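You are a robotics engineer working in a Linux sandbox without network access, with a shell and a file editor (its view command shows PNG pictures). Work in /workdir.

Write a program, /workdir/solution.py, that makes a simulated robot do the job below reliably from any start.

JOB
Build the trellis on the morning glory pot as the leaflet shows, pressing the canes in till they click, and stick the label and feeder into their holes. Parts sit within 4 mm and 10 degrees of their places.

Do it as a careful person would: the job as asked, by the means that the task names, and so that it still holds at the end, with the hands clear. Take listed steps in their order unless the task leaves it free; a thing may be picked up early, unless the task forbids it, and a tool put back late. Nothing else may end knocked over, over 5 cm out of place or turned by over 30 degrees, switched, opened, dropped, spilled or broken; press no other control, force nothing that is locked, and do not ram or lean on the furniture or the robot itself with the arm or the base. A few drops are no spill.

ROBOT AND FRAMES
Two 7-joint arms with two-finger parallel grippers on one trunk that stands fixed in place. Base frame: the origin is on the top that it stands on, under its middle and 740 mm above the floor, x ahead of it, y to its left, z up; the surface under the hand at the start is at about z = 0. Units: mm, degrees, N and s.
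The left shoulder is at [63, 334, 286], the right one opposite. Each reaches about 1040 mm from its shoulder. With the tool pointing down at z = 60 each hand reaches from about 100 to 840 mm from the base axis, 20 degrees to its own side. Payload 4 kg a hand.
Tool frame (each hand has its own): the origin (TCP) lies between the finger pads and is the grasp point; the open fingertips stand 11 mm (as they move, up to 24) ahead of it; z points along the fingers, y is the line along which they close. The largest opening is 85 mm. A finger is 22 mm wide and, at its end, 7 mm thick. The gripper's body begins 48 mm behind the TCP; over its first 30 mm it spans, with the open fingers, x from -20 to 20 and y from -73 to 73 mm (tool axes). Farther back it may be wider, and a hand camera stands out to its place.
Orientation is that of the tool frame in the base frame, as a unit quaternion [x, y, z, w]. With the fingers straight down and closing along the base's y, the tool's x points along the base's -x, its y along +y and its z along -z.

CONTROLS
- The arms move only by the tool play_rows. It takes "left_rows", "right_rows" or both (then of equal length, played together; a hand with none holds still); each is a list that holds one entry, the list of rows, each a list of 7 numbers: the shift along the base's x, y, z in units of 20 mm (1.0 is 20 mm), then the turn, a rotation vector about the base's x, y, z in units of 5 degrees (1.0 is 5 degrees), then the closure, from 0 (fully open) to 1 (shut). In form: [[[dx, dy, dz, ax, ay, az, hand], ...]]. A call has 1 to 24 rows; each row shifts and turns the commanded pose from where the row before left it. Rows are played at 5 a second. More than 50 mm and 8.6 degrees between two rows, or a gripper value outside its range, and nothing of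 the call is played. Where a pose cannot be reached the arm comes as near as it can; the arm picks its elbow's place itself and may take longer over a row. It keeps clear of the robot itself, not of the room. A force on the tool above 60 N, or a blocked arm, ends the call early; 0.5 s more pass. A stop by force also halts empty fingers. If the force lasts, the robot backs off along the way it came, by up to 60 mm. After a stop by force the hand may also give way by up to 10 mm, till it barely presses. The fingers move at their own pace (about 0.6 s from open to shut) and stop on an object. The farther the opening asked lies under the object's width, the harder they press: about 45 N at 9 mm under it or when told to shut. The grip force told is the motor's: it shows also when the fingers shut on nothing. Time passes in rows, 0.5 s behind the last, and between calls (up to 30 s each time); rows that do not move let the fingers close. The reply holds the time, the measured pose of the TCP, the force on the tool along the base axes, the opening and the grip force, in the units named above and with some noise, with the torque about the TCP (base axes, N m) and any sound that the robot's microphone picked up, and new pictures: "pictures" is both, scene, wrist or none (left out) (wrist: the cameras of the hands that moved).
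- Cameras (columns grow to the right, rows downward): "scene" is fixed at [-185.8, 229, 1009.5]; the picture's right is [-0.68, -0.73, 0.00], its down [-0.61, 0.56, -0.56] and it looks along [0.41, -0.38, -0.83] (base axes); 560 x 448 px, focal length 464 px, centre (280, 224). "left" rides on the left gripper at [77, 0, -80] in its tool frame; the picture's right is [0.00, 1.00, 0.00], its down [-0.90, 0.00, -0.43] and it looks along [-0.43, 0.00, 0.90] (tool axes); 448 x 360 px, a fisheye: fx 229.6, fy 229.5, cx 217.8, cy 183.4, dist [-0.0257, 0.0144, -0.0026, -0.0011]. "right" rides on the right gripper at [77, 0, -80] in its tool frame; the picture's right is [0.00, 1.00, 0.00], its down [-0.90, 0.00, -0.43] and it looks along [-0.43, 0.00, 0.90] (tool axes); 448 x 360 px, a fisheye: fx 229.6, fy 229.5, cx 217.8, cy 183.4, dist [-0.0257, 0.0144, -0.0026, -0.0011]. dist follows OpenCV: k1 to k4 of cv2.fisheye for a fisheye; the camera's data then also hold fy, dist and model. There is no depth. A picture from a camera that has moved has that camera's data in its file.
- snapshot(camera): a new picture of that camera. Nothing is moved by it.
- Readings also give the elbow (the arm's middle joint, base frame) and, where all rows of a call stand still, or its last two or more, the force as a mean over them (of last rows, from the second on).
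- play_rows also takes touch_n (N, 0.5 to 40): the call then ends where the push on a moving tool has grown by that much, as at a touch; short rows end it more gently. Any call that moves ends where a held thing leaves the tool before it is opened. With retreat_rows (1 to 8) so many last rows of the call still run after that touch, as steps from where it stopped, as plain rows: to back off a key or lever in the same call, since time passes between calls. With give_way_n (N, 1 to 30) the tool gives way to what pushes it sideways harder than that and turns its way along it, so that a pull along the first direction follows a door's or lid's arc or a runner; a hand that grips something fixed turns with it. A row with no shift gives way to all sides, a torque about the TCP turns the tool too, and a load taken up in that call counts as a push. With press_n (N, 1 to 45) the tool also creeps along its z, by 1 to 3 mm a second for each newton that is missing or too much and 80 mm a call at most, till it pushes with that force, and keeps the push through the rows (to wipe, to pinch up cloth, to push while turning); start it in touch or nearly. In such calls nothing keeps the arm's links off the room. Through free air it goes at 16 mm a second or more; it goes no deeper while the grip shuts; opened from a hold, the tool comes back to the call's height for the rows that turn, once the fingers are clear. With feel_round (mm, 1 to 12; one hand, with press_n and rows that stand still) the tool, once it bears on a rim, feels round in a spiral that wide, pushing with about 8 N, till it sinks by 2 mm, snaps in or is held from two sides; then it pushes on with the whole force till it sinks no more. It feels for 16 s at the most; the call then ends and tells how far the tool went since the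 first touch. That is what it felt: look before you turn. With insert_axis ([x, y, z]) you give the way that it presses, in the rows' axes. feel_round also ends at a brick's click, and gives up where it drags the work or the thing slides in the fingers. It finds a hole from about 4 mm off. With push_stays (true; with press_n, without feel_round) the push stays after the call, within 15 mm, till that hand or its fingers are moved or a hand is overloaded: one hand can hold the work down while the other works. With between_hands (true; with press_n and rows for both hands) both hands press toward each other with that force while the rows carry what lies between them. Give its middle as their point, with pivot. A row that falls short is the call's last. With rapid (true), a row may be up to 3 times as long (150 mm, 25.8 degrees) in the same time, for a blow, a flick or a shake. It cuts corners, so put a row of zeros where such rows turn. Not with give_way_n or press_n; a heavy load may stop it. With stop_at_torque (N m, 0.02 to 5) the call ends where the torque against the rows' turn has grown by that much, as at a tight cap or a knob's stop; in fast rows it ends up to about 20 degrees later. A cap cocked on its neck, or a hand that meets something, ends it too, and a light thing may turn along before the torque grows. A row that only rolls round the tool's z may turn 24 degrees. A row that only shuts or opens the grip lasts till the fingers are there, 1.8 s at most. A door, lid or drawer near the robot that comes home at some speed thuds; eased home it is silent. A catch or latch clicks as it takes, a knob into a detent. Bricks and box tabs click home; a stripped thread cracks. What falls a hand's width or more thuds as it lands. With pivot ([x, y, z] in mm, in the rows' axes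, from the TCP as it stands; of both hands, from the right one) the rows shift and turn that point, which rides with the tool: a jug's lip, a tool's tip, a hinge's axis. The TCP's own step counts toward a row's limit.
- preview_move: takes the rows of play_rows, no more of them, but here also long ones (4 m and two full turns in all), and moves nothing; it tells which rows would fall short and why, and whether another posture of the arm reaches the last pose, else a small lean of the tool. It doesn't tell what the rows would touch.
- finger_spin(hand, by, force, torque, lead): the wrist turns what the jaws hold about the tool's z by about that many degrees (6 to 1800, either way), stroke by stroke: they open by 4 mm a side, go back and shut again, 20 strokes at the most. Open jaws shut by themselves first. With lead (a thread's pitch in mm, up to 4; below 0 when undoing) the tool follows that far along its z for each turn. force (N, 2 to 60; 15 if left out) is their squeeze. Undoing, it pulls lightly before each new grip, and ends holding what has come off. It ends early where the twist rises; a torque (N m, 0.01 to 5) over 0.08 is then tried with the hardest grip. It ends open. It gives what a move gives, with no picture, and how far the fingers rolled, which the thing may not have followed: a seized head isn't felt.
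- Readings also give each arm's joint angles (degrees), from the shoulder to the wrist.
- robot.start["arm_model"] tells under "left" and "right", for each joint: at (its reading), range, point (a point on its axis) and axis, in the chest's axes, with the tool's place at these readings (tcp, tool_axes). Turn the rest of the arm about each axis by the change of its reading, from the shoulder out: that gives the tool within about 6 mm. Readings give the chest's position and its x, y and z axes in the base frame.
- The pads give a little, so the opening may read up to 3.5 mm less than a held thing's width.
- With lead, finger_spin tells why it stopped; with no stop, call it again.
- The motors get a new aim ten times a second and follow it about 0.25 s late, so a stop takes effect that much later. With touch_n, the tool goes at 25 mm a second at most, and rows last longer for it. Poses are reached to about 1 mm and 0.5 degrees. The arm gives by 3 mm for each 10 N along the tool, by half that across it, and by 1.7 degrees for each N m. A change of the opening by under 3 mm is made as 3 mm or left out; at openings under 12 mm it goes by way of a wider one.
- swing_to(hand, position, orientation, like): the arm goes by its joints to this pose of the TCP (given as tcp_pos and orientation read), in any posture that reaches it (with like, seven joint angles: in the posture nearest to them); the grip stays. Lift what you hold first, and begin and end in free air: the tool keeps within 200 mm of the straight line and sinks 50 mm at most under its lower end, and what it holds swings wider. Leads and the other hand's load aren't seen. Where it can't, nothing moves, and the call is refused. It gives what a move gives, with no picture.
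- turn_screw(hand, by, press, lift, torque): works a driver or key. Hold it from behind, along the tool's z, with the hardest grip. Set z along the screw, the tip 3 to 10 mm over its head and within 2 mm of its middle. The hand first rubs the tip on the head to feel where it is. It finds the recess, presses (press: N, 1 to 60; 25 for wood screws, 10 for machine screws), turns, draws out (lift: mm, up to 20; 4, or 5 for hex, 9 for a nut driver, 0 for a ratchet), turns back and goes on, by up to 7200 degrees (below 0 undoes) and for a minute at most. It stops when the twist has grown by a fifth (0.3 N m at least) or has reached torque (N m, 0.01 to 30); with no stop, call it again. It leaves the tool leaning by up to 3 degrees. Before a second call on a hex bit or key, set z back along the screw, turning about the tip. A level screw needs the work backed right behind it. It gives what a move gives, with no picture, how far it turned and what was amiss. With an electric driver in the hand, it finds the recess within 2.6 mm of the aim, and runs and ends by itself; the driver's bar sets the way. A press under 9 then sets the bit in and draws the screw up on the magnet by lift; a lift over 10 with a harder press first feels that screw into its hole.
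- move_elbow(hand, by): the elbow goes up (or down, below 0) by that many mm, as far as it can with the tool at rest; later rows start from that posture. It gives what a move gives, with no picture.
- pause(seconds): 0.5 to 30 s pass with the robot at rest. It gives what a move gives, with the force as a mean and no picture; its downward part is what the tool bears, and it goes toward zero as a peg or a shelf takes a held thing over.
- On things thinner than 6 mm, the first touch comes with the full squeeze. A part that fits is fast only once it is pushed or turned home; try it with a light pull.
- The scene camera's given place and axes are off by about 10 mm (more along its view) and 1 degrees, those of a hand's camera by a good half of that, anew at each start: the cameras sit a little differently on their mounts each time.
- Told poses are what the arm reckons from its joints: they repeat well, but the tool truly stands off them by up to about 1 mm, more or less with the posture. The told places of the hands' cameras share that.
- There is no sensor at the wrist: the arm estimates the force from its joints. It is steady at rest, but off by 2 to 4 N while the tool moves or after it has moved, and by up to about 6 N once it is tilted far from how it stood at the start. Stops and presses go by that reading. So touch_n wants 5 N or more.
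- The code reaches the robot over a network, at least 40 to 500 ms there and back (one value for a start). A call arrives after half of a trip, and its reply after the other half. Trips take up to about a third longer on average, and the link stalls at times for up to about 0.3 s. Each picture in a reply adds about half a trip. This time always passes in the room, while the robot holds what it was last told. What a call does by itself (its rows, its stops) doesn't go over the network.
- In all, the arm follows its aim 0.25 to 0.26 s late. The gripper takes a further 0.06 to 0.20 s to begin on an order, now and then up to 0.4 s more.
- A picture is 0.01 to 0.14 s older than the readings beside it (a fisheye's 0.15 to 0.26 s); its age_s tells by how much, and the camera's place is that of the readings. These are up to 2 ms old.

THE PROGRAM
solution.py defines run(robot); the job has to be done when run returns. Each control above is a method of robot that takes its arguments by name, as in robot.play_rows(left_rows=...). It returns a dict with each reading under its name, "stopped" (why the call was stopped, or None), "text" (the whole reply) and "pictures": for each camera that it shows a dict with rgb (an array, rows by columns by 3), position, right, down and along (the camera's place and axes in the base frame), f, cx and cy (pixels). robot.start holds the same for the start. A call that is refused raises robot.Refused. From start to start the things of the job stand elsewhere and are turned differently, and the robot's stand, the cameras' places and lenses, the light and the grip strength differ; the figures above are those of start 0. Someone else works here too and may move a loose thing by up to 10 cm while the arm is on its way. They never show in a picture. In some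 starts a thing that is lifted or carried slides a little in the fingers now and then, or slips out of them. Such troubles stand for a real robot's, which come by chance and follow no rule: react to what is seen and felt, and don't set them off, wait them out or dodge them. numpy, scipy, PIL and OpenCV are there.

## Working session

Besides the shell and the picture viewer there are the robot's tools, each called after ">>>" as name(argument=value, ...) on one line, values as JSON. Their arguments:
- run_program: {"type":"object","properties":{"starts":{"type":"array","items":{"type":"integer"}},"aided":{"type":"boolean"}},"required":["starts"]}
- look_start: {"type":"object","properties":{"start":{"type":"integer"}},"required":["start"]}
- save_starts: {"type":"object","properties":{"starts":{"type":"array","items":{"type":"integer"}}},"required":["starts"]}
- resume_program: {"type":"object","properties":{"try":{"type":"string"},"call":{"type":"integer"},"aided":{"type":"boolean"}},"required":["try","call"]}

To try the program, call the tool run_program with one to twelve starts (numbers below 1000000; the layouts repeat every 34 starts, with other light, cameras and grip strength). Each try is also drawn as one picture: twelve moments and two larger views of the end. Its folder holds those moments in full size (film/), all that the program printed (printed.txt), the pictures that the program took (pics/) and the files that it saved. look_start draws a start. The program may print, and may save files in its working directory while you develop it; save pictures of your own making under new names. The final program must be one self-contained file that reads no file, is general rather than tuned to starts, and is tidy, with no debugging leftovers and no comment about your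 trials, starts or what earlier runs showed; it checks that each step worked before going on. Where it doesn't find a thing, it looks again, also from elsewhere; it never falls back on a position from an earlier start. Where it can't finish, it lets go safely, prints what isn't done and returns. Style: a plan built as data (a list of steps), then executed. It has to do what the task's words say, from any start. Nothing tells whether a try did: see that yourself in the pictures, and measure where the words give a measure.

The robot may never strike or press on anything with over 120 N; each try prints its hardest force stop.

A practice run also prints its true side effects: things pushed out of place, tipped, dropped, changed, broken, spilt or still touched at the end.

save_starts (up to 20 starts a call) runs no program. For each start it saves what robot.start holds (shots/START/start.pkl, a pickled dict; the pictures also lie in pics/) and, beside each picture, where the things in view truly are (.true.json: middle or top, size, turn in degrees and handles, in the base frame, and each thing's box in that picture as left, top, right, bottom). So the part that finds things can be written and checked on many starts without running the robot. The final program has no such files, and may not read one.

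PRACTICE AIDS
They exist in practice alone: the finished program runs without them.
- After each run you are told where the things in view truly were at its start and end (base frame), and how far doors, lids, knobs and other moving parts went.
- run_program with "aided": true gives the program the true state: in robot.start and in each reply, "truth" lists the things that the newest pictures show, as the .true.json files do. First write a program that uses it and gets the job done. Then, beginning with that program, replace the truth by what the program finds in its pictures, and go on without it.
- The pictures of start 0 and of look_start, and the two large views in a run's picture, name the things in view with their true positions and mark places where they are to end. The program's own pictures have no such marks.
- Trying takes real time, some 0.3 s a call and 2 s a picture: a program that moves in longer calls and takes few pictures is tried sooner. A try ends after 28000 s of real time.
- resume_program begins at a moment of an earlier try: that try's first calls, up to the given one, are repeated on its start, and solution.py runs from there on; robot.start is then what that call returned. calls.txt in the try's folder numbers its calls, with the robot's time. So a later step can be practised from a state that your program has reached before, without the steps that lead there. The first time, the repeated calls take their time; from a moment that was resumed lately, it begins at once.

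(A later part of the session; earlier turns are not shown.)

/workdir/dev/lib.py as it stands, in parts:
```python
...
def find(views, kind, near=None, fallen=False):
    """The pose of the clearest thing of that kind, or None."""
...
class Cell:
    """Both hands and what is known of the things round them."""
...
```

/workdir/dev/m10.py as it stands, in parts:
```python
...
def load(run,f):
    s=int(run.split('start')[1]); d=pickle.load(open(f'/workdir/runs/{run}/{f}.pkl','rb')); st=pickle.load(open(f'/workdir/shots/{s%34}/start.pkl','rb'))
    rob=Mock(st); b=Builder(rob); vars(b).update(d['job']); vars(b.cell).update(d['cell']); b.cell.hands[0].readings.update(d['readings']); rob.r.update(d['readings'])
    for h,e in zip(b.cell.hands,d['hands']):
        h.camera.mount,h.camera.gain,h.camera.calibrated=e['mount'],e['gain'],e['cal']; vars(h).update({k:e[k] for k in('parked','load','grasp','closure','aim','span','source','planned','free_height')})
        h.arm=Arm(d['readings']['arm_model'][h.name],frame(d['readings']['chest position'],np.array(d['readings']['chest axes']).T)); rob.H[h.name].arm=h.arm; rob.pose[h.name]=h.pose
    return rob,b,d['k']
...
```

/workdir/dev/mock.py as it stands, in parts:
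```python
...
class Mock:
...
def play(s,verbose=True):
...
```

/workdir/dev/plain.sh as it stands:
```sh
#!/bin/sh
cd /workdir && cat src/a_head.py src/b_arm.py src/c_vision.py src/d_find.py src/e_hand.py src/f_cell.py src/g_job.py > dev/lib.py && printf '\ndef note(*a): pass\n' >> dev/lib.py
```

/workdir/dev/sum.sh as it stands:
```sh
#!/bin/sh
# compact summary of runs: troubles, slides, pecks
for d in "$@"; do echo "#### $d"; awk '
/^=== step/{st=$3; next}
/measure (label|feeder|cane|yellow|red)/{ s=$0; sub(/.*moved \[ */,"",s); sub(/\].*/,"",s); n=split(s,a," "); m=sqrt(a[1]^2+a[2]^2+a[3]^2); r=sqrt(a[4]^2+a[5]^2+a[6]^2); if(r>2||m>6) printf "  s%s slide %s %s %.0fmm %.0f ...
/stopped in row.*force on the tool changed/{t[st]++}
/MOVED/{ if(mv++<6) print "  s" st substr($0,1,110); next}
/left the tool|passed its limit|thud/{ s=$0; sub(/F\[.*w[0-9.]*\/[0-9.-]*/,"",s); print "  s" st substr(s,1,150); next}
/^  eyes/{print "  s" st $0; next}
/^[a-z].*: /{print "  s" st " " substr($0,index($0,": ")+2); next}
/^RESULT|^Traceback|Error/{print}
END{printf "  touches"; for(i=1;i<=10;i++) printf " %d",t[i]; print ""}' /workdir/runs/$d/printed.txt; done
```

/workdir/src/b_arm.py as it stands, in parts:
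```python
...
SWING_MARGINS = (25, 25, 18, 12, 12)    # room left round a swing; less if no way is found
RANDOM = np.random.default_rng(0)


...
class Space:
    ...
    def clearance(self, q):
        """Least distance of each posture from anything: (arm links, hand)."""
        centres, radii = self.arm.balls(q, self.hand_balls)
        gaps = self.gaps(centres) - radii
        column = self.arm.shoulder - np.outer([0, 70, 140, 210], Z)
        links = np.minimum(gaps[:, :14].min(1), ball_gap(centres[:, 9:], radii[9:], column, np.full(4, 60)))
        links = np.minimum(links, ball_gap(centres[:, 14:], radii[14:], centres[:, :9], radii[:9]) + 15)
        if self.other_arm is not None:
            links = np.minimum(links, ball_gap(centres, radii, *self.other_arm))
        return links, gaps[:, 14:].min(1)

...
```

```bash
cd /workdir; dev/sum.sh $(cd runs; ls -d 048_*) 2>&1 | cut -c1-170 | head -150
```

```text
#### 048_start200
  s7 slide yellow .88/.76/.60 4mm 3deg
  s7  eyes aside [1.2 0.7 0.3 1. ] above [-16.9 -17.  -16.5 -16.4]
  s9 slide red .96/.94/.85 4mm 3deg
  s9  eyes aside [0.7 0.5 0.2 0.6] above [-6.5 -7.6 -7.6 -6.5]
RESULT DONE real 1388s cpu 100s
  touches 0 0 2 2 2 2 0 0 0 0
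#### 048_start201
  s2 slide feeder .98/.67/.46 8mm 0deg
  s7 the yellow is not where it was seen
  s7 slide yellow .89/.88/.74 4mm 3deg
  s7  eyes aside [0.8 0.6 0.2 0.6] above [-16.8 -16.6 -16.6 -16.9]
  s9 slide red .97/.95/.94 4mm 3deg
  s9  eyes aside [1.  0.5 0.4 1. ] above [-6.1 -6.7 -5.  -4.4]
RESULT DONE real 1643s cpu 101s
  touches 2 0 0 2 6 2 0 0 0 0
#### 048_start202
  s1   #64 t145.8 swing l  p[151.1, -85.7, 272.2]  ['heard: thud', 'stopped (left hand): the held thing left the tool; the commanded pose is now the measu
  s1stick the label into its slot: the left arm was stopped: stopped (left hand): the held thing left the tool; the commanded pose is now the measured one
  s1 the right hand has no free way
  s1 no hand can both pick and fit the label
  s2 slide feeder .88/.74/.43 8mm 0deg
  s7   #455 t896.2 swing r  p[415.0, -155.2, 377.5]  ['heard: thud', 'stopped (right hand): the held thing left the tool; the commanded pose is now the me
  s7thread the yellow hoop on the canes: the right arm was stopped: stopped (right hand): the held thing left the tool; the commanded pose is now the meas
  s7 slide yellow .82/.70/.66 6mm 3deg
  s7  eyes aside [1.8 0.6 1.  2. ] above [-16.9 -17.5 -20.4 -19.9]
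  s9 slide red .96/.95/.91 5mm 2deg
  s9  eyes aside [0.4 0.4 0.3 0.3] above [-6.1 -6.5 -3.5 -3.2]
RESULT DONE real 1604s cpu 110s
  touches 0 0 1 2 2 2 0 0 0 0
#### 048_start203
  s7 slide yellow .86/.71/.66 5mm 3deg
  s7  eyes aside [0.4 0.4 0.6 0.6] above [-16.8 -17.5 -17.8 -17.1]
  s9 slide red .96/.95/.84 5mm 3deg
  s9  eyes aside [1.  0.8 0.8 0.9] above [-4.7 -6.7 -6.7 -4.7]
RESULT DONE real 1559s cpu 94s
  touches 0 0 0 0 2 2 0 0 0 0
#### 048_start204
  s7 slide yellow .92/.72/.61 4mm 3deg
  s7  eyes aside [0.7 0.4 0.2 0.6] above [-17.3 -17.  -17.2 -17.5]
  s9 slide red .99/.90/.89 6mm 3deg
  s9  eyes aside [0.4 0.4 0.4 0.4] above [-7.3 -7.6 -5.1 -4.8]
RESULT DONE real 1568s cpu 96s
  touches 9 2 0 2 2 2 0 0 0 0
#### 048_start205
  s4 slide cane .94/.90 8mm 0deg
  s7 slide yellow .89/.87/.82 4mm 2deg
  s7  eyes aside [1.3 1.3 1.3 1.3] above [-17.2 -17.2 -16.8 -16.8]
  s9 slide red .95/.95/.89 4mm 2deg
  s9  eyes aside [0.5 0.4 0.5 0.6] above [-7.2 -7.3 -5.9 -5.8]
RESULT DONE real 1401s cpu 95s
  touches 2 0 2 2 2 2 0 0 0 0
#### 048_start206
  s6 slide cane 1/.96 8mm 0deg
  s7 slide yellow .90/.74/.40 6mm 3deg
  s7  eyes aside [0.3 0.4 0.4 0.3] above [-17.2 -18.1 -17.6 -16.7]
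  s9 slide red .95/.93/.87 6mm 2deg
  s9  eyes aside [0.5 0.8 0.6 0.1] above [-6.1 -6.  -3.1 -3.3]
RESULT DONE real 1511s cpu 93s
  touches 0 2 2 1 2 2 0 0 0 0
#### 048_start207
  s3 slide cane 1/1 8mm 0deg
  s7 slide yellow .69/.56 0mm 4deg
  s7  eyes aside [0.7 0.6 0.9 0.9] above [-16.9 -17.  -16.8 -16.7]
  s9 slide red .97/.84/.80 4mm 2deg
  s9 slide red .97/.92 5mm 3deg
  s9  eyes aside [0.3 0.9 1.4 1.3] above [-6.1  1.   1.2 -5.8]
RESULT DONE real 1460s cpu 89s
  touches 2 0 0 4 2 2 0 0 0 0
#### 048_start208
  s7 slide yellow .80/.62 10mm 4deg
  s7 slide yellow .80/.65 8mm 0deg
  s7 slide yellow .79/.75 8mm 4deg
  s7  eyes aside [2.8 0.7 1.7 3.2] above [-17.1 -17.  -16.7 -16.7]
  s9 slide red .99/.89/.85 14mm 4deg
  s9 the red has slid in the fingers, or the pot has shifted
  s9  eyes aside [0.2 0.4 0.5 0.4] above [-5.3 -7.9 -7.9 -5.4]
RESULT DONE real 1594s cpu 93s
  touches 4 0 0 2 4 2 0 0 0 0
#### 048_start209
  s1 slide label .98/.73/.60 8mm 0deg
  s4 slide cane .99/.96 8mm 0deg
  s7 slide yellow .84/.74/.63 5mm 3deg
  s7  eyes aside [0.4 0.6 0.6 0.5] above [-16.1 -15.5 -15.9 -16.4]
  s8   #445 t867.4 play_ l {'touch_n': 30} p[405.3, 173.6, 264.3]  ['stopped in row 2 (left hand): the held thing left the tool; the commanded pose is now
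  s8push the yellow hoop down to the collars: stopped in row 2 (left hand): the held thing left the tool; the commanded pose is now the measured one
  s8   #493 t936.2 play_ l {'touch_n': 30} p[406.1, 175.4, 262.9]  ['stopped in row 2 (left hand): the held thing left the tool; the commanded pose is now
  s8push the yellow hoop down to the collars: stopped in row 2 (left hand): the held thing left the tool; the commanded pose is now the measured one
  s9 the red is not where it was seen
  s9 slide red .97/.94/.94 5mm 3deg
  s9  eyes aside [0.2 0.4 0.5 0.3] above [-7.5 -5.8 -5.4 -7.1]
RESULT DONE real 1541s cpu 103s
  touches 1 0 2 2 2 2 0 0 0 0
#### 048_start210
  s7 slide yellow .89/.66/.40 7mm 3deg
  s7  eyes aside [0.1 0.3 0.3 0.3] above [-16.2 -15.9 -15.8 -16. ]
  s9 slide red .96/.92/.83 5mm 2deg
  s9  eyes aside [0.3 0.4 0.2 0.1] above [-5.  -6.9 -6.8 -4.9]
RESULT DONE real 1517s cpu 87s
  touches 0 1 3 1 2 1 0 0 0 0
#### 048_start211
  touches 2 0 2 0 0 0 0 0 0 0
```

```bash
cd /workdir; head -12 runs/048_start211/printed.txt | cut -c1-220; echo ...; grep -o "head pan, tilt: [^]]*]" runs/048_start211/printed.txt | sort | uniq -c; grep -l "head pan" runs/*/printed.txt; grep -n -i "refus" runs/048_start211/printed.txt runs/048_start211/calls.txt | head; ls -la --time-style=full-iso runs/048_start211 runs/048_start211/film | head -40; ls -la --time-style=full-iso runs/048_start210/*.pkl | head -20; dmesg 2>/dev/null | tail -5
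```

```text
=== step 0 at call 0: find the pot and the parts
   #1 t5.3 swing r  p[333.0, -570.6, 418.5] F[-0.8, 1.2, 0.0] w85.1/0.1 ['head pan, tilt: [-26.3, 65.6]']
   #2 t7.4 swing r  p[224.8, -616.0, 540.3] F[0.4, 1.4, -0.9] w85.1/0.1 ['head pan, tilt: [-26.3, 65.6]']
   #3 t10.5 swing l  p[390.1, -203.6, 240.5] F[0.9, -1.2, -0.8] w85.1/0.1 ['head pan, tilt: [-26.3, 65.6]']
   # 4 pause ['head pan, tilt: [-26.3, 65.6]']
   #5 snap left
   #6 t17.9 swing l  p[466.0, -177.2, 272.7] F[0.2, 0.6, -1.2] w85.1/0.0 ['head pan, tilt: [-26.3, 65.6]']
   #7 t22.5 swing l  p[441.1, -187.8, 251.9] F[0.3, 0.5, -0.3] w85.1/0.0 ['head pan, tilt: [-26.3, 65.6]']
   #8 t27.0 swing l  p[418.3, -196.3, 240.2] F[-0.5, 0.7, 0.8] w85.1/0.0 ['head pan, tilt: [-26.3, 65.6]']
   # 9 pause ['head pan, tilt: [-26.3, 65.6]']
   #10 snap left
   #11 t32.0 swing l  p[262.3, -237.8, 366.9] F[0.7, 1.1, 3.1] w85.1/0.0 ['head pan, tilt: [-26.3, 65.6]']
...
    201 head pan, tilt: [-26.3, 65.6]
runs/048_start211/printed.txt
runs/048_start211/printed.txt:79:   REFUSED swing_to it found no way there; nothing moved
runs/048_start211/printed.txt:81:   REFUSED swing_to it found no way there; nothing moved
runs/048_start211:
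total 1572
drwxr-xr-x   4 agent agent    4096 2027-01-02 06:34:12.150489595 +0000 .
drwxr-xr-x 122 agent agent    4096 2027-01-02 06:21:58.498458651 +0000 ..
-rw-r--r--   1 agent agent    4626 1970-01-01 00:00:00.000000000 +0000 calls.txt
drwxr-xr-x   2 agent agent    4096 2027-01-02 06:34:12.122489594 +0000 film
-rw-r--r--   1 agent agent 1402147 1970-01-01 00:00:00.000000000 +0000 film.png
drwxr-xr-x   2 agent agent    4096 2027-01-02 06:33:36.298590090 +0000 pics
-rw-r--r--   1 agent agent   26081 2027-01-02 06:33:36.314488084 +0000 printed.txt
-rw-r--r--   1 agent agent   91170 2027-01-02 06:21:57.848321450 +0000 solution.py
-rw-r--r--   1 agent agent    6311 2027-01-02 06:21:58.622179494 +0000 state0.pkl
-rw-r--r--   1 agent agent    7115 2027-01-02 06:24:21.725308249 +0000 state1.pkl
-rw-r--r--   1 agent agent    8207 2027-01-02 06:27:15.896599206 +0000 state2.pkl
-rw-r--r--   1 agent agent    8241 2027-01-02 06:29:38.880756746 +0000 state3.pkl
-rw-r--r--   1 agent agent    9574 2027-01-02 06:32:12.750685332 +0000 state4.pkl

runs/048_start211/film:
total 2812
drwxr-xr-x 2 agent agent   4096 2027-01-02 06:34:12.122489594 +0000 .
drwxr-xr-x 4 agent agent   4096 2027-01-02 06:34:12.150489595 +0000 ..
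-rw-r--r-- 1 agent agent 278932 1970-01-01 00:00:00.000000000 +0000 00_0s.png
-rw-r--r-- 1 agent agent 231167 1970-01-01 00:00:00.000000000 +0000 01_27s.png
-rw-r--r-- 1 agent agent 231783 1970-01-01 00:00:00.000000000 +0000 02_45s.png
-rw-r--r-- 1 agent agent 228830 1970-01-01 00:00:00.000000000 +0000 03_75s.png
-rw-r--r-- 1 agent agent 226928 1970-01-01 00:00:00.000000000 +0000 04_111s.png
-rw-r--r-- 1 agent agent 228150 1970-01-01 00:00:00.000000000 +0000 05_143s.png
-rw-r--r-- 1 agent agent 232144 1970-01-01 00:00:00.000000000 +0000 06_178s.png
-rw-r--r-- 1 agent agent 228826 1970-01-01 00:00:00.000000000 +0000 07_226s.png
-rw-r--r-- 1 agent agent 234023 1970-01-01 00:00:00.000000000 +0000 08_283s.png
-rw-r--r-- 1 agent agent 226874 1970-01-01 00:00:00.000000000 +0000 09_351s.png
-rw-r--r-- 1 agent agent 224316 1970-01-01 00:00:00.000000000 +0000 10_413s.png
-rw-r--r-- 1 agent agent 274440 1970-01-01 00:00:00.000000000 +0000 11_499s.png
-rw-r--r-- 1 agent agent 29451047 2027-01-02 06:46:58.106521902 +0000 runs/048_start210/log.pkl
-rw-r--r-- 1 agent agent     6241 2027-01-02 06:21:40.785783416 +0000 runs/048_start210/state0.pkl
-rw-r--r-- 1 agent agent     7076 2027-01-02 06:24:02.893792179 +0000 runs/048_start210/state1.pkl
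-rw-r--r-- 1 agent agent    11214 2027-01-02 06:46:08.530664918 +0000 runs/048_start210/state10.pkl
-rw-r--r-- 1 agent agent    10858 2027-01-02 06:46:51.974945142 +0000 runs/048_start210/state11.pkl
-rw-r--r-- 1 agent agent     7838 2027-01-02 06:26:45.169987418 +0000 runs/048_start210/state2.pkl
-rw-r--r-- 1 agent agent     8319 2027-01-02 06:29:14.683600459 +0000 runs/048_start210/state3.pkl
-rw-r--r-- 1 agent agent     9954 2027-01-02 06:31:39.861566888 +0000 runs/048_start210/state4.pkl
-rw-r--r-- 1 agent agent    10281 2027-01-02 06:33:56.983774665 +0000 runs/048_start210/state5.pkl
-rw-r--r-- 1 agent agent    10805 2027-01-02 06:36:47.241176583 +0000 runs/048_start210/state6.pkl
-rw-r--r-- 1 agent agent    11278 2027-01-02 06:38:55.942133047 +0000 runs/048_start210/state7.pkl
-rw-r--r-- 1 agent agent    10894 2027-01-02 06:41:43.766423264 +0000 runs/048_start210/state8.pkl
-rw-r--r-- 1 agent agent    10664 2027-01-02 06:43:25.358934229 +0000 runs/048_start210/state9.pkl
```

View /workdir/runs/048_start211/film.png

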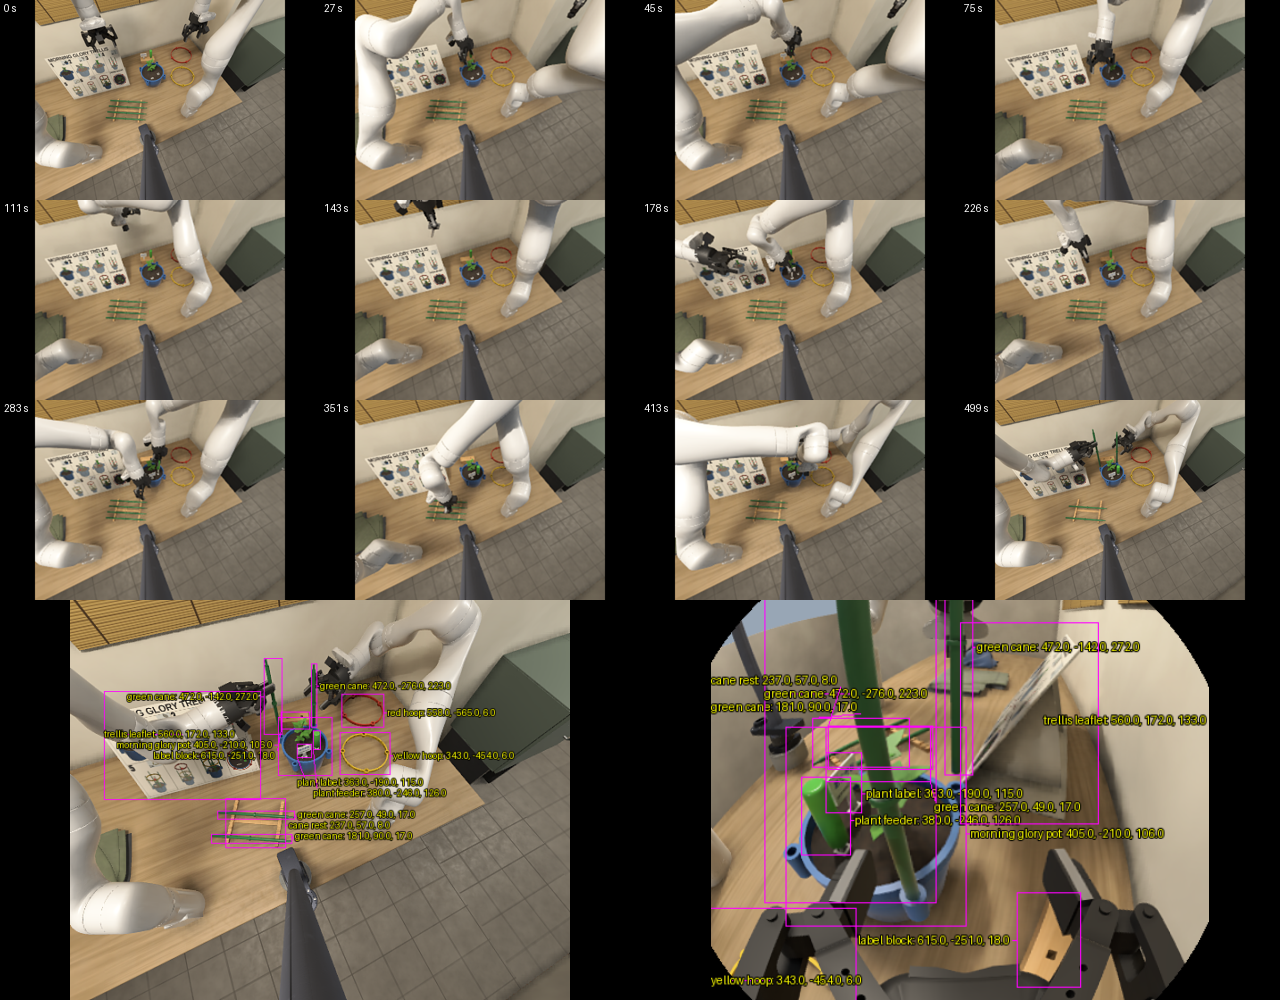

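```bash
cd /workdir; cat src/c_vision.py
```

```text
# ---------------------------------------------------------------- the parts

SOCKET_RING, RIM_TOP, SOIL_TOP = 94.0, 115.0, 100.5
LABEL_HOLE, FEEDER_HOLE = (-42.0, 20.0, SOIL_TOP), (-24.0, -36.0, SOIL_TOP)
CANE_LENGTH, CANE_RADIUS, CANE_SHOULDER, CANE_COLLAR, TIP_RADIUS = 275.0, 5.0, 255.0, 136.0, 3.0
LABEL_STAKE, LABEL_LENGTH, FEEDER_SPIKE, FEEDER_LENGTH, FEEDER_RADIUS = 54.0, 89.0, 40.0, 112.0, 11.0
HOOPS, STAKES, RODS, HOOP_HEIGHT = ("yellow", "red"), ("label", "feeder"), ("cane", "feeder"), 12.0
CORNERS = (45, 135, 225, 315)
SOCKET_FLOOR = 85.0
CANE_TOP = SOCKET_FLOOR + CANE_LENGTH


def corner(angle, height):
    """Where a socket, a cane or a hoop's eye lies, from the pot's or hoop's middle."""
    return SOCKET_RING * direction(angle, 0) + height * Z


# An outline is a list of (colour channel, samples). A sample is a point on an edge, the edge's
# direction there, and the direction toward the side where the channel is brighter.

def arc(centre, radius, count, bright_side, start=0, end=360):
    out = direction(start + (end - start) * (np.arange(count) + 0.5) / count, np.zeros(count)).T
    return np.stack([centre + radius * out, np.cross(Z, out), bright_side * out], 1)


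def line(a, b, count, bright_side):
    points = a + (b - a) * (np.arange(count)[:, None] + 0.5) / count
    return np.stack([points, np.tile(unit(b - a), (count, 1)), np.tile(bright_side, (count, 1))], 1)


def rectangle(centre, half_x, half_y, bright_side):
    return np.vstack([line(centre + s * u - 0.7 * v, centre + s * u + 0.7 * v, 4, bright_side * s * unit(u))
                      for u, v in ((half_x * X, half_y * Y), (half_y * Y, half_x * X)) for s in (1, -1)])


def rod_sides(low, high, radius, count, eye):
    toward, lean = unit(eye * [1, 1, 0]), min(radius / np.hypot(*eye[:2]), 0.9)
    sides = [s * np.sqrt(1 - lean ** 2) * np.cross(Z, toward) + lean * toward for s in (1, -1)]
    return np.vstack([line(radius * s + low * Z, radius * s + high * Z, count, -s) for s in sides])


def rod_end(height, outward, radius, rounding, eye):
    """The silhouette of a rod's rounded end."""
    centre = (height - outward * rounding) * Z
    sight = unit(eye - centre)
    middle = heading(sight) + (180 if sight[2] * outward > 0 else 0)
    edge = arc(centre, radius - rounding, 7, 1, middle - 25, middle + 25)
    normal = unit(np.cross(edge[:, 1], sight))
    normal *= np.sign(normal @ (outward * Z + 0.5 * direction(middle, 0)))[:, None]
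    return np.stack([edge[:, 0] + rounding * normal, edge[:, 1], -normal], 1)


def pot_outline(_eye):
    blue = [arc(RIM_TOP * Z, 77.5, 40, 1)]
    for a in CORNERS:
        blue += [arc(RIM_TOP * Z, 84.7, 8, -1, a + 15, a + 75), arc(corner(a, RIM_TOP), 5.5, 14, 1),
                 arc(corner(a, RIM_TOP), 10.5, 12, -1, a - 120, a + 120)]
    white = [rectangle(LABEL_HOLE, 2, 6.5, 1), rectangle(LABEL_HOLE, 5.5, 10, -1),
             rectangle(FEEDER_HOLE, 4.2, 4.2, 1), rectangle(FEEDER_HOLE, 7.8, 7.8, -1)]
    return [("blue", np.vstack(blue)), ("white", np.vstack(white))]


def hoop_top():
    edges = []
    for a in CORNERS:
        edges += [arc(HOOP_HEIGHT * Z, r, 8, side, a + 12, a + 78) for r, side in ((91.4, 1), (96.6, -1))]
        edges += [arc(corner(a, HOOP_HEIGHT), 10.4, 6, -1, b - 60, b + 60) for b in (a, a + 180)]
    return np.vstack(edges)


def eye_holes(radius, count):
    return np.vstack([arc(corner(a, HOOP_HEIGHT), radius, count, 1) for a in CORNERS])


def yellow_outline(_eye):
    return [("yellow", np.vstack([hoop_top(), eye_holes(6.4, 12)]))]


def red_outline(eye):
    edges = hoop_top()
    edges[((eye - edges[:, 0]) * edges[:, 2]).sum(1) < 0, 0, 2] = 0
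    holes = eye_holes(3.6, 8)
    return [("red", edges), ("light", holes[np.linalg.norm(holes[:, 0] - eye, axis=1) < 230])]


def cane_top(eye):
    return np.vstack([rod_sides(CANE_SHOULDER - 50, CANE_SHOULDER - 3, CANE_RADIUS, 7, eye),
                      rod_sides(CANE_SHOULDER + 4, CANE_LENGTH - 4, TIP_RADIUS, 6, eye)])


def cane_outline(eye):
    return [("green", np.vstack([rod_end(0, -1, CANE_RADIUS, 1.5, eye), rod_sides(3, 30, CANE_RADIUS, 8, eye),
                                 rod_sides(30, CANE_COLLAR - 10, CANE_RADIUS, 12, eye),
                                 rod_sides(CANE_COLLAR - 3, CANE_COLLAR - 1, 8, 2, eye),
                                 rod_sides(CANE_COLLAR + 6, CANE_SHOULDER - 50, CANE_RADIUS, 8, eye),
                                 cane_top(eye), rod_end(CANE_LENGTH, 1, TIP_RADIUS, 2.9, eye)]))]


def tips_outline(eye):
    """The sides of the four standing canes near their tips, in the pot's frame."""
    feet = [corner(a, SOCKET_FLOOR) for a in CORNERS]
    return [("green", np.vstack([cane_top(eye - foot) + [foot, 0 * Z, 0 * Z] for foot in feet]))]


def feeder_outline(eye):
    body = [rod_sides(FEEDER_SPIKE + 6, FEEDER_LENGTH - 6, FEEDER_RADIUS, 14, eye),
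            rod_end(FEEDER_LENGTH, 1, FEEDER_RADIUS, 5, eye), rod_end(FEEDER_SPIKE, -1, FEEDER_RADIUS, 5, eye)]
    return [("green", np.vstack(body)), ("white", np.vstack([rod_sides(2, 28, 4, 8, eye), rod_end(0, -1, 4, 1, eye)]))]


def box_silhouette(centre, half, eye):
    edges = []
    for k, s, t in itertools.product(range(3), (1, -1), (1, -1)):
        along, u, v = np.roll(np.eye(3), k, 0) * [[1], [s], [t]]
        middle = centre + (u + v) * half
        if ((eye - middle) @ u > 0) != ((eye - middle) @ v > 0):
            reach = 0.9 * along * half
            edges.append(line(middle - reach, middle + reach, int(along @ half / 2) + 1, -unit(u + v)))
    return np.vstack(edges)


def label_outline(eye):
    plate = box_silhouette((LABEL_STAKE + LABEL_LENGTH) / 2 * Z, (1.5, 25, (LABEL_LENGTH - LABEL_STAKE) / 2), eye)
    edges = np.vstack([plate, box_silhouette(LABEL_STAKE / 2 * Z, (1.5, 6, LABEL_STAKE / 2), eye)])
    joint = (np.abs(edges[:, 0, 1]) < 7) & (np.abs(edges[:, 0, 2] - LABEL_STAKE) < 1)
    return [("white", edges[~joint])]


def leaflet_outline(_eye):
    foot, rise = -96 * X, 80 * X + 160 * Z
    sides = [line(foot + s * 210 * Y, foot + s * 210 * Y + rise, 12, -s * Y) for s in (1, -1)]
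    return [("paper", np.vstack([line(foot - 210 * Y, foot + 210 * Y, 36, unit(rise))] + sides))]


OUTLINES = {"pot": pot_outline, "yellow": yellow_outline, "red": red_outline, "tips": tips_outline,
            "cane": cane_outline, "feeder": feeder_outline, "label": label_outline, "leaflet": leaflet_outline}


# ---------------------------------------------------------------- pictures

WOOD = np.float32([170, 135, 95])
CHANNELS = {"blue": lambda r, g, b: b - 0.5 * r,
            "green": lambda r, g, b: 1.5 * (g - 0.6 * r - 0.4 * b),
            "yellow": lambda r, g, b: 0.5 * (r + g) - 0.7 * b,
            "red": lambda r, g, b: 1.5 * (r - 1.26 * g),
            "light": lambda r, g, b: r,
            "paper": lambda r, g, b: 250 * np.clip(b / (r + 1), 0.55, 0.75),
            "white": lambda r, g, b: 2 * np.minimum(np.minimum(r, g), b) - np.maximum(np.maximum(r, g), b)}


class Camera:
    """A hand camera: how it sits on its mount, and its colour balance."""

    def __init__(self):
        self.mount, self.gain, self.calibrated = np.eye(4), np.ones(3, np.float32), False

    def balance(self, rgb):
        """The picture with the table's wood brought to a standard colour."""
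        hue, saturation, value = cv2.split(cv2.cvtColor(rgb, cv2.COLOR_RGB2HSV))
        wood = (hue > 9) & (hue < 23) & (saturation > 70) & (saturation < 160) & (value > 60)
        if wood.mean() > 0.12:
            self.gain = WOOD / np.median(rgb[wood], 0).astype(np.float32)
        return rgb * self.gain


class View:
    """One picture of a fisheye hand camera. Balls (centres, radii) hide what lies behind them."""

    def __init__(self, picture, camera, balls):
        self.lens, self.camera, self.rgb = picture, camera, camera.balance(picture["rgb"])
        axes = np.column_stack([picture["right"], picture["down"], picture["along"]])
        self.told = frame(picture["position"], Rotation.from_matrix(axes).as_matrix())
        self.layers, self.depth = {}, np.zeros(self.rgb.shape[:2], np.float32)
        cv2.circle(self.depth, (int(picture["cx"]), int(picture["cy"])), int(picture["f"]), 1e4, -1)
        self.depth[:5], self.depth[-5:], self.depth[:, :5], self.depth[:, -5:] = 0, 0, 0, 0
        self.depth = self.behind(*balls).depth

    @property
    def pose(self):
        return self.told @ self.camera.mount

    def behind(self, centres, radii):
        """The same view with more of it hidden."""
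        local = carry(inverse(self.pose), centres)
        far, cover = np.linalg.norm(local, axis=1), np.full_like(self.depth, 1e4)
        for i, pixel in sorted(enumerate(self.project(centres)), key=lambda item: radii[item[0]] - far[item[0]]):
            if local[i, 2] > max(0.2 * far[i], radii[i]):
                size = self.lens["f"] * np.arcsin(radii[i] / far[i])
                cv2.circle(cover, pixel.astype(int).tolist(), int(size) + 1, far[i] - radii[i], -1)
        view = copy.copy(self)
        view.depth = np.minimum(self.depth, cover)
        return view

    def project(self, points):
        lens, p = self.lens, carry(inverse(self.pose), points)
        across = np.hypot(p[..., 0], p[..., 1]) + 1e-9
        angle = np.minimum(np.arctan2(across, p[..., 2]), 1.4)
        scale = angle * np.polyval(np.r_[lens["dist"][::-1], 1], angle ** 2) / across
        return p[..., :2] * scale[..., None] * [lens["f"], lens["fy"]] + [lens["cx"], lens["cy"]]

    def shows(self, points, pixels):
        u, v = np.moveaxis(np.clip(pixels, 0, np.array(self.depth.shape[::-1]) - 1).astype(int), -1, 0)
        return np.linalg.norm(points - self.pose[:3, 3], axis=-1) < self.depth[v, u]

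    def sample(self, name, pixels):
        if name not in self.layers:
            self.layers[name] = cv2.GaussianBlur(CHANNELS[name](*cv2.split(self.rgb)), (0, 0), 0.6)
        return cv2.remap(self.layers[name], pixels.astype(np.float32), None, cv2.INTER_CUBIC,
                         borderMode=cv2.BORDER_REPLICATE)


# ---------------------------------------------------------------- fitting outlines to pictures

@dataclass
class Guess:
    """A thing's pose, and how far it may be off along and about its own axes.

    A fit counts the edge samples that agree (votes), and their share in each view, the best first.
    """
    kind: str
    pose: np.ndarray
    doubt: tuple
    hidden_below: float = -np.inf
    shares: tuple = (0.0,)
    votes: int = 0

    @property
    def support(self):
        """The share that two views reach, if there are two."""
        return self.shares[:2][-1]


def edges_in_view(view, guess):
    """For each channel: the outline's points in the thing's frame, their pixels and normals."""
    found = []
    for channel, edge in OUTLINES[guess.kind](carry(inverse(guess.pose), view.pose[:3, 3])):
        edge = edge[carry(guess.pose, edge[:, 0])[:, 2] > guess.hidden_below]
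        pixels, along, toward = (view.project(carry(guess.pose, edge[:, 0] + 0.1 * d))
                                 for d in (0, edge[:, 1], edge[:, 2]))
        normals = unit(along - pixels)[:, ::-1] * [1, -1]
        normals *= np.sign(((toward - pixels) * normals).sum(1))[:, None]
        seen = view.shows(carry(guess.pose, edge[:, 0]), pixels)
        if seen.any():
            found.append((channel, edge[seen, 0], pixels[seen], normals[seen]))
    return found


def best_shift(view, edges, reach):
    """The shift in the picture that lays an outline on the strongest edges."""
    shifts = np.mgrid[-reach:reach + 1, -reach:reach + 1].reshape(2, -1).T
    score = -0.3 * np.hypot(*shifts.T)
    for channel, _, pixels, normals in edges:
        bright, dark = (view.sample(channel, (pixels + s * normals)[:, None] + shifts) for s in (1, -1))
        score += np.clip(bright - dark, -25, 25).sum(0)
    return shifts[np.argmax(score)]


def find_edges(view, channel, pixels, normals, reach):
    """How far along its normal each edge really lies, and how clear it is (0 to 1)."""
    steps = np.arange(-reach - 1, reach + 1.01, 0.25)
    profile = view.sample(channel, pixels[:, None] + steps[:, None] * normals[:, None])
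    rise, steps = profile[:, 6:] - profile[:, :-6], steps[3:-3]
    peak = np.argmax(rise, 1)
    inner = np.clip(peak, 1, len(steps) - 2)
    a, b, c = (rise[np.arange(len(rise)), inner + k] for k in (-1, 0, 1))
    offset = steps[inner] + 0.25 * np.clip(0.5 * (a - c) / np.minimum(a - 2 * b + c, -1e-6), -1, 1)
    return offset, (peak == inner) * np.clip((b - 6) / 12, 0, 1)


def fit(views, guesses, search=8, calibrate=False, stray=0.4):
    """Moves the guesses, and with calibrate the camera's mount, until outlines and pictures agree.

    Further unknowns: how much thinner each thing looks (pixels) and how far each camera strays (mm).
    """
    doubt = np.r_[np.concatenate([(*g.doubt, 0.15) for g in guesses]), np.full(3 * len(views), stray),
                  np.array([6, 6, 8, 1, 1, 1]) * calibrate]
    prior, total = 1 / np.maximum(doubt, 1e-4) ** 2, np.zeros(len(doubt))
    for stage, reach in enumerate((3, 4, 3, 2, 1.5, 1.5)):
        parts = [(np.zeros((0, len(doubt))), [], [], np.zeros((0, 2)))]
        for (i, view), (j, guess) in itertools.product(enumerate(views), enumerate(guesses)):
            own = 7 * len(guesses) + 3 * i + np.arange(3)
            pose = frame(total[own]) @ guess.pose
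            edges = edges_in_view(view, replace(guess, pose=pose))
            start = best_shift(view, edges, search) if stage == 0 else np.zeros(2)
            for channel, points, pixels, normals in edges:
                offset, weight = find_edges(view, channel, pixels + start, normals, reach)
                world = carry(pose, points)
                slope = np.stack([((view.project(world + 0.05 * d) - pixels) * normals).sum(1) * 20
                                  for d in (X, Y, Z)], 1)
                row = np.zeros((len(points), len(doubt)))
                row[:, own], row[:, 7 * j + 6] = slope, 1
                for place, where, sign in ((slice(7 * j, 7 * j + 6), pose, 1), (slice(-6, None), view.pose, -1)):
                    local = slope @ where[:3, :3]
                    row[:, place] = sign * np.hstack([local, np.radians(np.cross(carry(inverse(where), world), local))])
                parts.append((row, offset + normals @ start - total[7 * j + 6], weight, np.tile((i, j), (len(row), 1))))
        rows, misses, weights, owners = map(np.concatenate, zip(*parts))
        step = np.zeros(len(doubt))
        for scale in (20, 8, 4, 2, 1, 1) if stage == 0 else (1.5, 1, 0.6, 0.5):
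            weighted = rows.T * 2 * weights / (1 + ((misses - rows @ step) / scale) ** 2)
            step = np.linalg.solve(weighted @ rows + np.diag(prior), weighted @ misses - prior * total)
        total += step
        for j, guess in enumerate(guesses):
            guess.pose = guess.pose @ nudge(step[7 * j:7 * j + 6])
        if calibrate:
            views[0].camera.mount = views[0].camera.mount @ nudge(step[-6:])
    agree = (weights > 0.3) & (np.abs(misses - rows @ step) < 1.1)
    for j, guess in enumerate(guesses):
        by_view = [agree[(owners == (i, j)).all(1)] for i in range(len(views))]
        true_to_size = abs(total[7 * j + 6]) < 0.9
        guess.shares = sorted((true_to_size * seen.sum() / max(len(seen), 15) for seen in by_view), reverse=True)
        guess.votes = sum(seen.sum() for seen in by_view)
    return guesses
```

```bash
cd /workdir; export OMP_NUM_THREADS=1 OPENBLAS_NUM_THREADS=1; sh dev/plain.sh; cat > dev/mem.py <<'EOF'
import sys,resource,tracemalloc; sys.path.insert(0,'/workdir/dev')
import mock, lib as S, pickle, numpy as np
peaks={}
def wrap(owner,name):
    f=getattr(owner,name)
    def g(*a,**k):
        base=tracemalloc.get_traced_memory()[0]; tracemalloc.reset_peak()
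        try: return f(*a,**k)
        finally:
            p=(tracemalloc.get_traced_memory()[1]-base)/1e6; peaks[name]=max(peaks.get(name,0),p)
    setattr(owner,name,g)
print('rss after import',resource.getrusage(0).ru_maxrss//1024)
tracemalloc.start()
wrap(S.Space,'rank'); wrap(S.Space,'route'); wrap(S,'sweep'); wrap(S,'table_edges')
st=pickle.load(open('/workdir/shots/5/start.pkl','rb')); c=S.Cell(mock.Mock(st))
for k in ('pot','cane','yellow','label'): S.find(c.first_views,k)
print(peaks)
for s in map(int,sys.argv[1:]): mock.play(s,False); print({k:round(v) for k,v in peaks.items()},'maxrss',resource.getrusage(0).ru_maxrss//1024)
EOF
cd dev; timeout 550 python3 mem.py 7 0
```

```text
rss after import 84
{'table_edges': 11.867307, 'sweep': 37.066831}
7 OK calls 553 sw 188 slack 6 131s 
{'table_edges': 12, 'sweep': 37, 'rank': 1266, 'route': 256} maxrss 1372
0 OK calls 594 sw 228 slack 1 156s 
{'table_edges': 12, 'sweep': 37, 'rank': 1266, 'route': 256} maxrss 1372
```

```bash
cd /workdir; export OMP_NUM_THREADS=1 OPENBLAS_NUM_THREADS=1; cp -r src src_old6
python3 - <<'EOF'
p='src/b_arm.py'; s=open(p).read()
s=s.replace('''        """Least distance of each posture from anything: (arm links, hand)."""
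''','''        """Least distance of each posture from anything: (arm links, hand)."""
        if len(q) > BATCH:
            return np.hstack([self.clearance(q[k:k + BATCH]) for k in range(0, len(q), BATCH)])
''')
s=s.replace('''RANDOM = np.random.default_rng(0)
''','''BATCH = 128                             # postures checked at once, which bounds the memory needed
RANDOM = np.random.default_rng(0)
''')
open(p,'w').write(s)
EOF
sh dev/plain.sh; cd dev; timeout 550 python3 mem.py 7 0
```

```text
rss after import 84
{'table_edges': 11.867307, 'sweep': 37.066411}
7 OK calls 553 sw 188 slack 6 136s 
{'table_edges': 12, 'sweep': 37, 'rank': 44, 'route': 30} maxrss 183
0 OK calls 594 sw 228 slack 1 158s 
{'table_edges': 12, 'sweep': 37, 'rank': 45, 'route': 31} maxrss 186
```

```bash
cd /workdir; echo 202; awk '/^=== step 8/,/^=== step 9/' runs/048_start202/printed.txt | cut -c1-200 | tail -32; echo; echo 209; awk '/^=== step 8/,/^=== step 9/' runs/048_start209/printed.txt | grep -v "^  bear" | cut -c1-230 | tail -40
```

```text
202
   #524 t1011.8 play_ r {'touch_n': 8.0} p[405.5, 3.9, 385.2] F[-1.3, -0.1, -0.3] w40.0/0.0 
  bear [128.1 128. ] [0. 0.]
  bear [122.6 122.6] [2. 1.]
  bear [120.4 121.1] [5. 7.]
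  bear [112.  119.5] [ 0. 14.]
  bear [108.5 103.9] [-1.  4.]
  bear [106.5 102.1] [11.  6.]
  bear [102.6  98.2] [16.  6.]
  bear [96.1 94.5] [14.  7.]
  bear [89.7 90. ] [15.  7.]
  bear [83.7 83.9] [14.  7.]
  bear [76.8 78.1] [13.  7.]
  bear [73.7 72.9] [15.  9.]
  bear [68.9 68.5] [17.  9.]
  bear [63.2 62.9] [17.  9.]
  bear [57.2 57.4] [17.  9.]
  bear [51.  51.5] [16.  8.]
  bear [46.4 45.3] [16.  8.]
  bear [39.5 40.5] [18.  8.]
  bear [34.4 34.1] [16.  8.]
  bear [28.9 29. ] [17.  8.]
  bear [23.  23.1] [16.  9.]
  bear [17.8 17.3] [16.  9.]
  bear [11.9 12.7] [18.  9.]
  bear [5.6 7. ] [18.  9.]
  bear [4.6 4.2] [18.  9.]
  bear [2.1 1.9] [16.  9.]
  bear [0.2 0.7] [16. 10.]
  bear [-0.1  0.2] [18. 12.]
   #555 snap right
  fit257 seated yellow sup .55 v56 moved [-0.45 -0.45  1.47  1.31  0.1   0.1 ] at [403.96  90.33 228.47] err [-1.04  0.33  0.47] yaw -89.4/-179.0 tilt 1.3/1
=== step 9 at call 555: thread the red hoop on the tips

209
=== step 8 at call 406: push the yellow hoop down to the collars
  pairs [(11, [15, 15]), (19, [0, 15]), (46, [45, 45]), (46, [45, 30])]
   #409 t821.0 play_ l  p[444.3, 158.3, 487.0] F[0.3, 0.7, -2.1] w40.3/0.0 
   #411 t824.3 play_ r  p[390.2, -330.1, 539.5] F[0.9, 0.5, 0.4] w40.0/0.0 
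   #414 t831.9 play_ l {'touch_n': 8.0} p[405.8, 175.5, 386.6] F[0.8, -0.3, -1.8] w40.3/0.1 
   #415 t833.6 play_ r {'touch_n': 8.0} p[404.8, 2.7, 387.2] F[2.7, -0.1, 2.0] w40.0/0.1 
   #445 t867.4 play_ l {'touch_n': 30} p[405.3, 173.6, 264.3] F[0.6, -0.4, -3.0] w40.3/0.1 ['stopped in row 2 (left hand): the held thing left the tool; the commanded pose is now the measured one']
push the yellow hoop down to the collars: stopped in row 2 (left hand): the held thing left the tool; the commanded pose is now the measured one
--- trouble445
   #447 t869.5 play_ l  p[405.2, 173.7, 268.9] F[0.0, 0.0, -4.3] w40.3/0.2 
   #448 t875.0 play_ l {'touch_n': 8.0} p[405.4, 173.6, 386.3] F[-1.1, 1.1, -2.2] w40.3/0.0 
   #449 t876.7 play_ l {'touch_n': 8.0} p[405.4, 173.6, 410.3] F[-1.4, 1.7, -3.8] w40.3/0.0 
   #451 t878.8 play_ r  p[403.4, 2.4, 268.8] F[1.7, 0.1, 0.1] w40.0/0.0 
   #452 t884.3 play_ r {'touch_n': 8.0} p[404.2, 2.4, 386.9] F[1.5, -1.7, -0.9] w40.0/0.0 
   #453 t886.0 play_ r {'touch_n': 8.0} p[404.1, 2.2, 410.9] F[1.5, 0.1, 0.1] w40.0/0.1 
  pairs [(6, [15, 15]), (22, [0, 15]), (43, [30, 45]), (44, [45, 30])]
   #456 t891.9 play_ l  p[405.5, 173.6, 410.2] F[-1.4, 1.6, -3.9] w40.3/0.0 
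   #458 t893.8 play_ r  p[390.6, -329.9, 540.2] F[0.5, 0.0, -0.8] w40.0/0.1 
   #461 t899.3 play_ l {'touch_n': 8.0} p[405.5, 175.2, 386.5] F[-0.9, -0.5, -1.3] w40.3/0.1 
   #462 t901.0 play_ r {'touch_n': 8.0} p[404.6, 2.8, 386.4] F[2.0, -0.1, 1.4] w40.0/0.0 
   #493 t936.2 play_ l {'touch_n': 30} p[406.1, 175.4, 262.9] F[-1.0, 1.7, -2.4] w40.9/0.0 ['stopped in row 2 (left hand): the held thing left the tool; the commanded pose is now the measured one']
push the yellow hoop down to the collars: stopped in row 2 (left hand): the held thing left the tool; the commanded pose is now the measured one
--- trouble493
   #495 t938.3 play_ l  p[405.8, 175.3, 267.0] F[-0.7, 2.0, -3.6] w40.9/0.1 
   #496 t943.8 play_ l {'touch_n': 8.0} p[406.3, 175.5, 387.4] F[0.3, 0.2, -2.3] w40.9/0.0 
   #497 t945.5 play_ l {'touch_n': 8.0} p[406.0, 175.5, 411.4] F[-0.3, -0.1, -4.5] w40.9/0.1 
   #499 t947.6 play_ r  p[403.6, 2.9, 266.8] F[0.9, -0.9, -0.2] w40.0/0.0 
   #500 t953.1 play_ r {'touch_n': 8.0} p[403.3, 2.6, 387.2] F[2.4, 0.2, -0.1] w40.0/0.1 
   #501 t954.8 play_ r {'touch_n': 8.0} p[403.2, 2.5, 411.4] F[1.4, -0.3, -0.2] w40.0/0.0 
  pairs [(6, [15, 15]), (22, [0, 15]), (43, [30, 45]), (44, [45, 30])]
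   #504 t960.7 play_ l  p[405.9, 175.4, 411.3] F[0.0, 0.0, -4.3] w40.9/0.2 
   #506 t962.6 play_ r  p[390.0, -329.8, 539.8] F[2.0, 1.1, -0.4] w40.0/0.1 
   #509 t968.3 play_ l {'touch_n': 8.0} p[405.6, 175.0, 387.0] F[-0.6, 0.2, -0.9] w40.9/0.1 
   #510 t970.0 play_ r {'touch_n': 8.0} p[404.4, 2.8, 387.1] F[0.6, -0.5, 1.3] w40.0/0.1 
   #543 snap right
  fit230 seated yellow sup .59 v58 moved [-1.23 -0.13 -1.14 -0.02 -0.53 -0.36] at [404.94  90.15 225.86] err [-0.06  0.15 -0.14] yaw -90.7/-91.0 tilt 0.5/0
=== step 9 at call 543: thread the red hoop on the tips
```

```bash
cd /workdir; grep -n -E "^===|(present|measure|calibrate) (pot|tips)" runs/048_start208/printed.txt | sed -E 's/moved \[[^]]*\]//' | cut -c1-170 | tail -42
```

```text
1:=== step 0 at call 0: find the pot and the parts
6:  fit0 calibrate pot sup .97/.91/.87/.86 v863  at [ 403.83 -608.04  105.94] err [-1.17  1.96 -0.06] yaw -0.1/-90.0 tilt 0.0/0
11:  fit1 calibrate pot sup .97/.96/.93/.85 v891  at [ 404.98 -610.16  106.09] err [-0.02 -0.16  0.09] yaw -0.1/-90.0 tilt 0.0/0
12:=== step 1 at call 41: stick the label into its slot
31:  fit5 present pot sup .95/.80/.80 v593  at [ 404.19 -609.4   105.9 ] err [-0.81  0.6  -0.1 ] yaw -0.2/-90.0 tilt 0.0/0
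32:  fit50 measure pot sup .95/.80/.79 v592  at [ 404.22 -609.44  105.77] err [-0.78  0.56 -0.23] yaw -0.2/-90.0 tilt 0.0/0
56:=== step 2 at call 103: stick the feeder into its hole
75:  fit63 present pot sup .85/.81/.75 v555  at [ 404.3  -608.59  106.01] err [-0.7   1.41  0.01] yaw -0.1/-90.0 tilt 0.0/0
76:  fit109 measure pot sup .85/.81/.75 v555  at [ 404.3  -608.58  106.  ] err [-0.7   1.42  0.  ] yaw -0.1/-90.0 tilt 0.0/0
91:=== step 3 at call 157: press cane 1 into its socket
110:  fit122 present pot sup .91/.83 v374  at [ 403.98 -607.59  106.02] err [-1.02  2.41  0.02] yaw -0.1/-90.0 tilt 0.0/0
111:  fit124 measure pot sup .91/.82 v373  at [ 403.98 -607.6   106.02] err [-1.02  2.4   0.02] yaw -0.1/-90.0 tilt 0.0/0
126:=== step 4 at call 210: press cane 2 into its socket
145:  fit137 present pot sup .80/.79 v383  at [ 403.94 -608.09  105.88] err [-1.06  1.91 -0.12] yaw -0.1/-90.0 tilt 0.0/0
146:  fit139 measure pot sup .80/.79 v382  at [ 403.94 -608.12  105.76] err [-1.06  1.88 -0.24] yaw -0.1/-90.0 tilt 0.0/0
164:=== step 5 at call 264: press cane 3 into its socket
183:  fit152 present pot sup .73/.69 v302  at [ 404.18 -607.78  105.85] err [-0.82  2.22 -0.15] yaw -0.1/-90.0 tilt 0.0/0
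184:  fit155 measure pot sup .73/.71 v305  at [ 404.19 -607.76  105.7 ] err [-0.81  2.24 -0.3 ] yaw -0.1/-90.0 tilt 0.0/0
212:=== step 6 at call 331: press cane 4 into its socket
231:  fit167 present pot sup .65/.61 v302  at [ 401.46 -608.28  105.76] err [-1.54  1.72 -0.24] yaw 2.4/-88.0 tilt 0.0/0
232:  fit169 measure pot sup .65/.61 v303  at [ 401.48 -608.31  105.53] err [-1.52  1.69 -0.47] yaw 2.4/-88.0 tilt 0.0/0
248:=== step 7 at call 382: thread the yellow hoop on the canes
266:  fit181 present pot sup .73/.57/.42 v414  at [ 401.38 -608.89  105.82] err [-0.62  1.11 -0.18] yaw 2.6/-87.0 tilt 0.0/0
267:  fit182 measure tips sup .99/.84/.75 v263  at [ 401.26 -609.03  106.  ] err [-0.74  0.97 -0.  ] yaw 2.6/-87.0 tilt 0.0/0
275:  fit195 measure tips sup .85/.70 v146  at [ 401.52 -609.87  106.  ] err [-0.48  0.13  0.  ] yaw 2.7/-87.0 tilt 0.0/0
282:  fit260 measure tips sup .89/.64 v132  at [ 401.47 -609.7   106.  ] err [-0.53  0.3  -0.  ] yaw 2.6/-87.0 tilt 0.0/0
290:  fit306 measure tips sup .44/.38 v61  at [ 400.01 -608.67  106.  ] err [-1.99  1.33 -0.  ] yaw 1.6/-87.0 tilt 0.0/0
295:=== step 8 at call 442: push the yellow hoop down to the collars
334:=== step 9 at call 488: thread the red hoop on the tips
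352:  fit319 present pot sup .66/.63/.50 v414  at [ 402.05 -608.24  105.86] err [ 0.05  1.76 -0.14] yaw 2.8/-87.0 tilt 0.0/0
353:  fit324 measure tips sup .86/.82/.70 v231  at [ 401.82 -608.86  106.  ] err [-0.18  1.14 -0.  ] yaw 2.7/-87.0 tilt 0.0/0
361:  fit325 present pot sup .68/.57/.55 v416  at [ 402.21 -608.09  105.7 ] err [ 0.21  1.91 -0.3 ] yaw 2.8/-87.0 tilt 0.0/0
362:  fit326 measure tips sup .94/.84/.67 v237  at [ 401.75 -608.61  106.  ] err [-0.25  1.39 -0.  ] yaw 2.7/-87.0 tilt 0.0/0
370:  fit327 measure tips sup .79/.65 v133  at [ 402.11 -609.25  106.  ] err [0.11 0.75 0.  ] yaw 2.8/-87.0 tilt 0.0/0
377:  fit328 measure tips sup .88/.64 v141  at [ 401.99 -609.18  106.  ] err [-0.01  0.82 -0.  ] yaw 2.7/-87.0 tilt 0.0/0
385:  fit329 measure tips sup .51/.50 v91  at [ 401.79 -608.84  106.  ] err [-0.21  1.16 -0.  ] yaw 2.7/-87.0 tilt 0.0/0
390:=== step 10 at call 565: push the red hoop down to the shoulders
413:=== step 11 at call 593: take the hands clear
```

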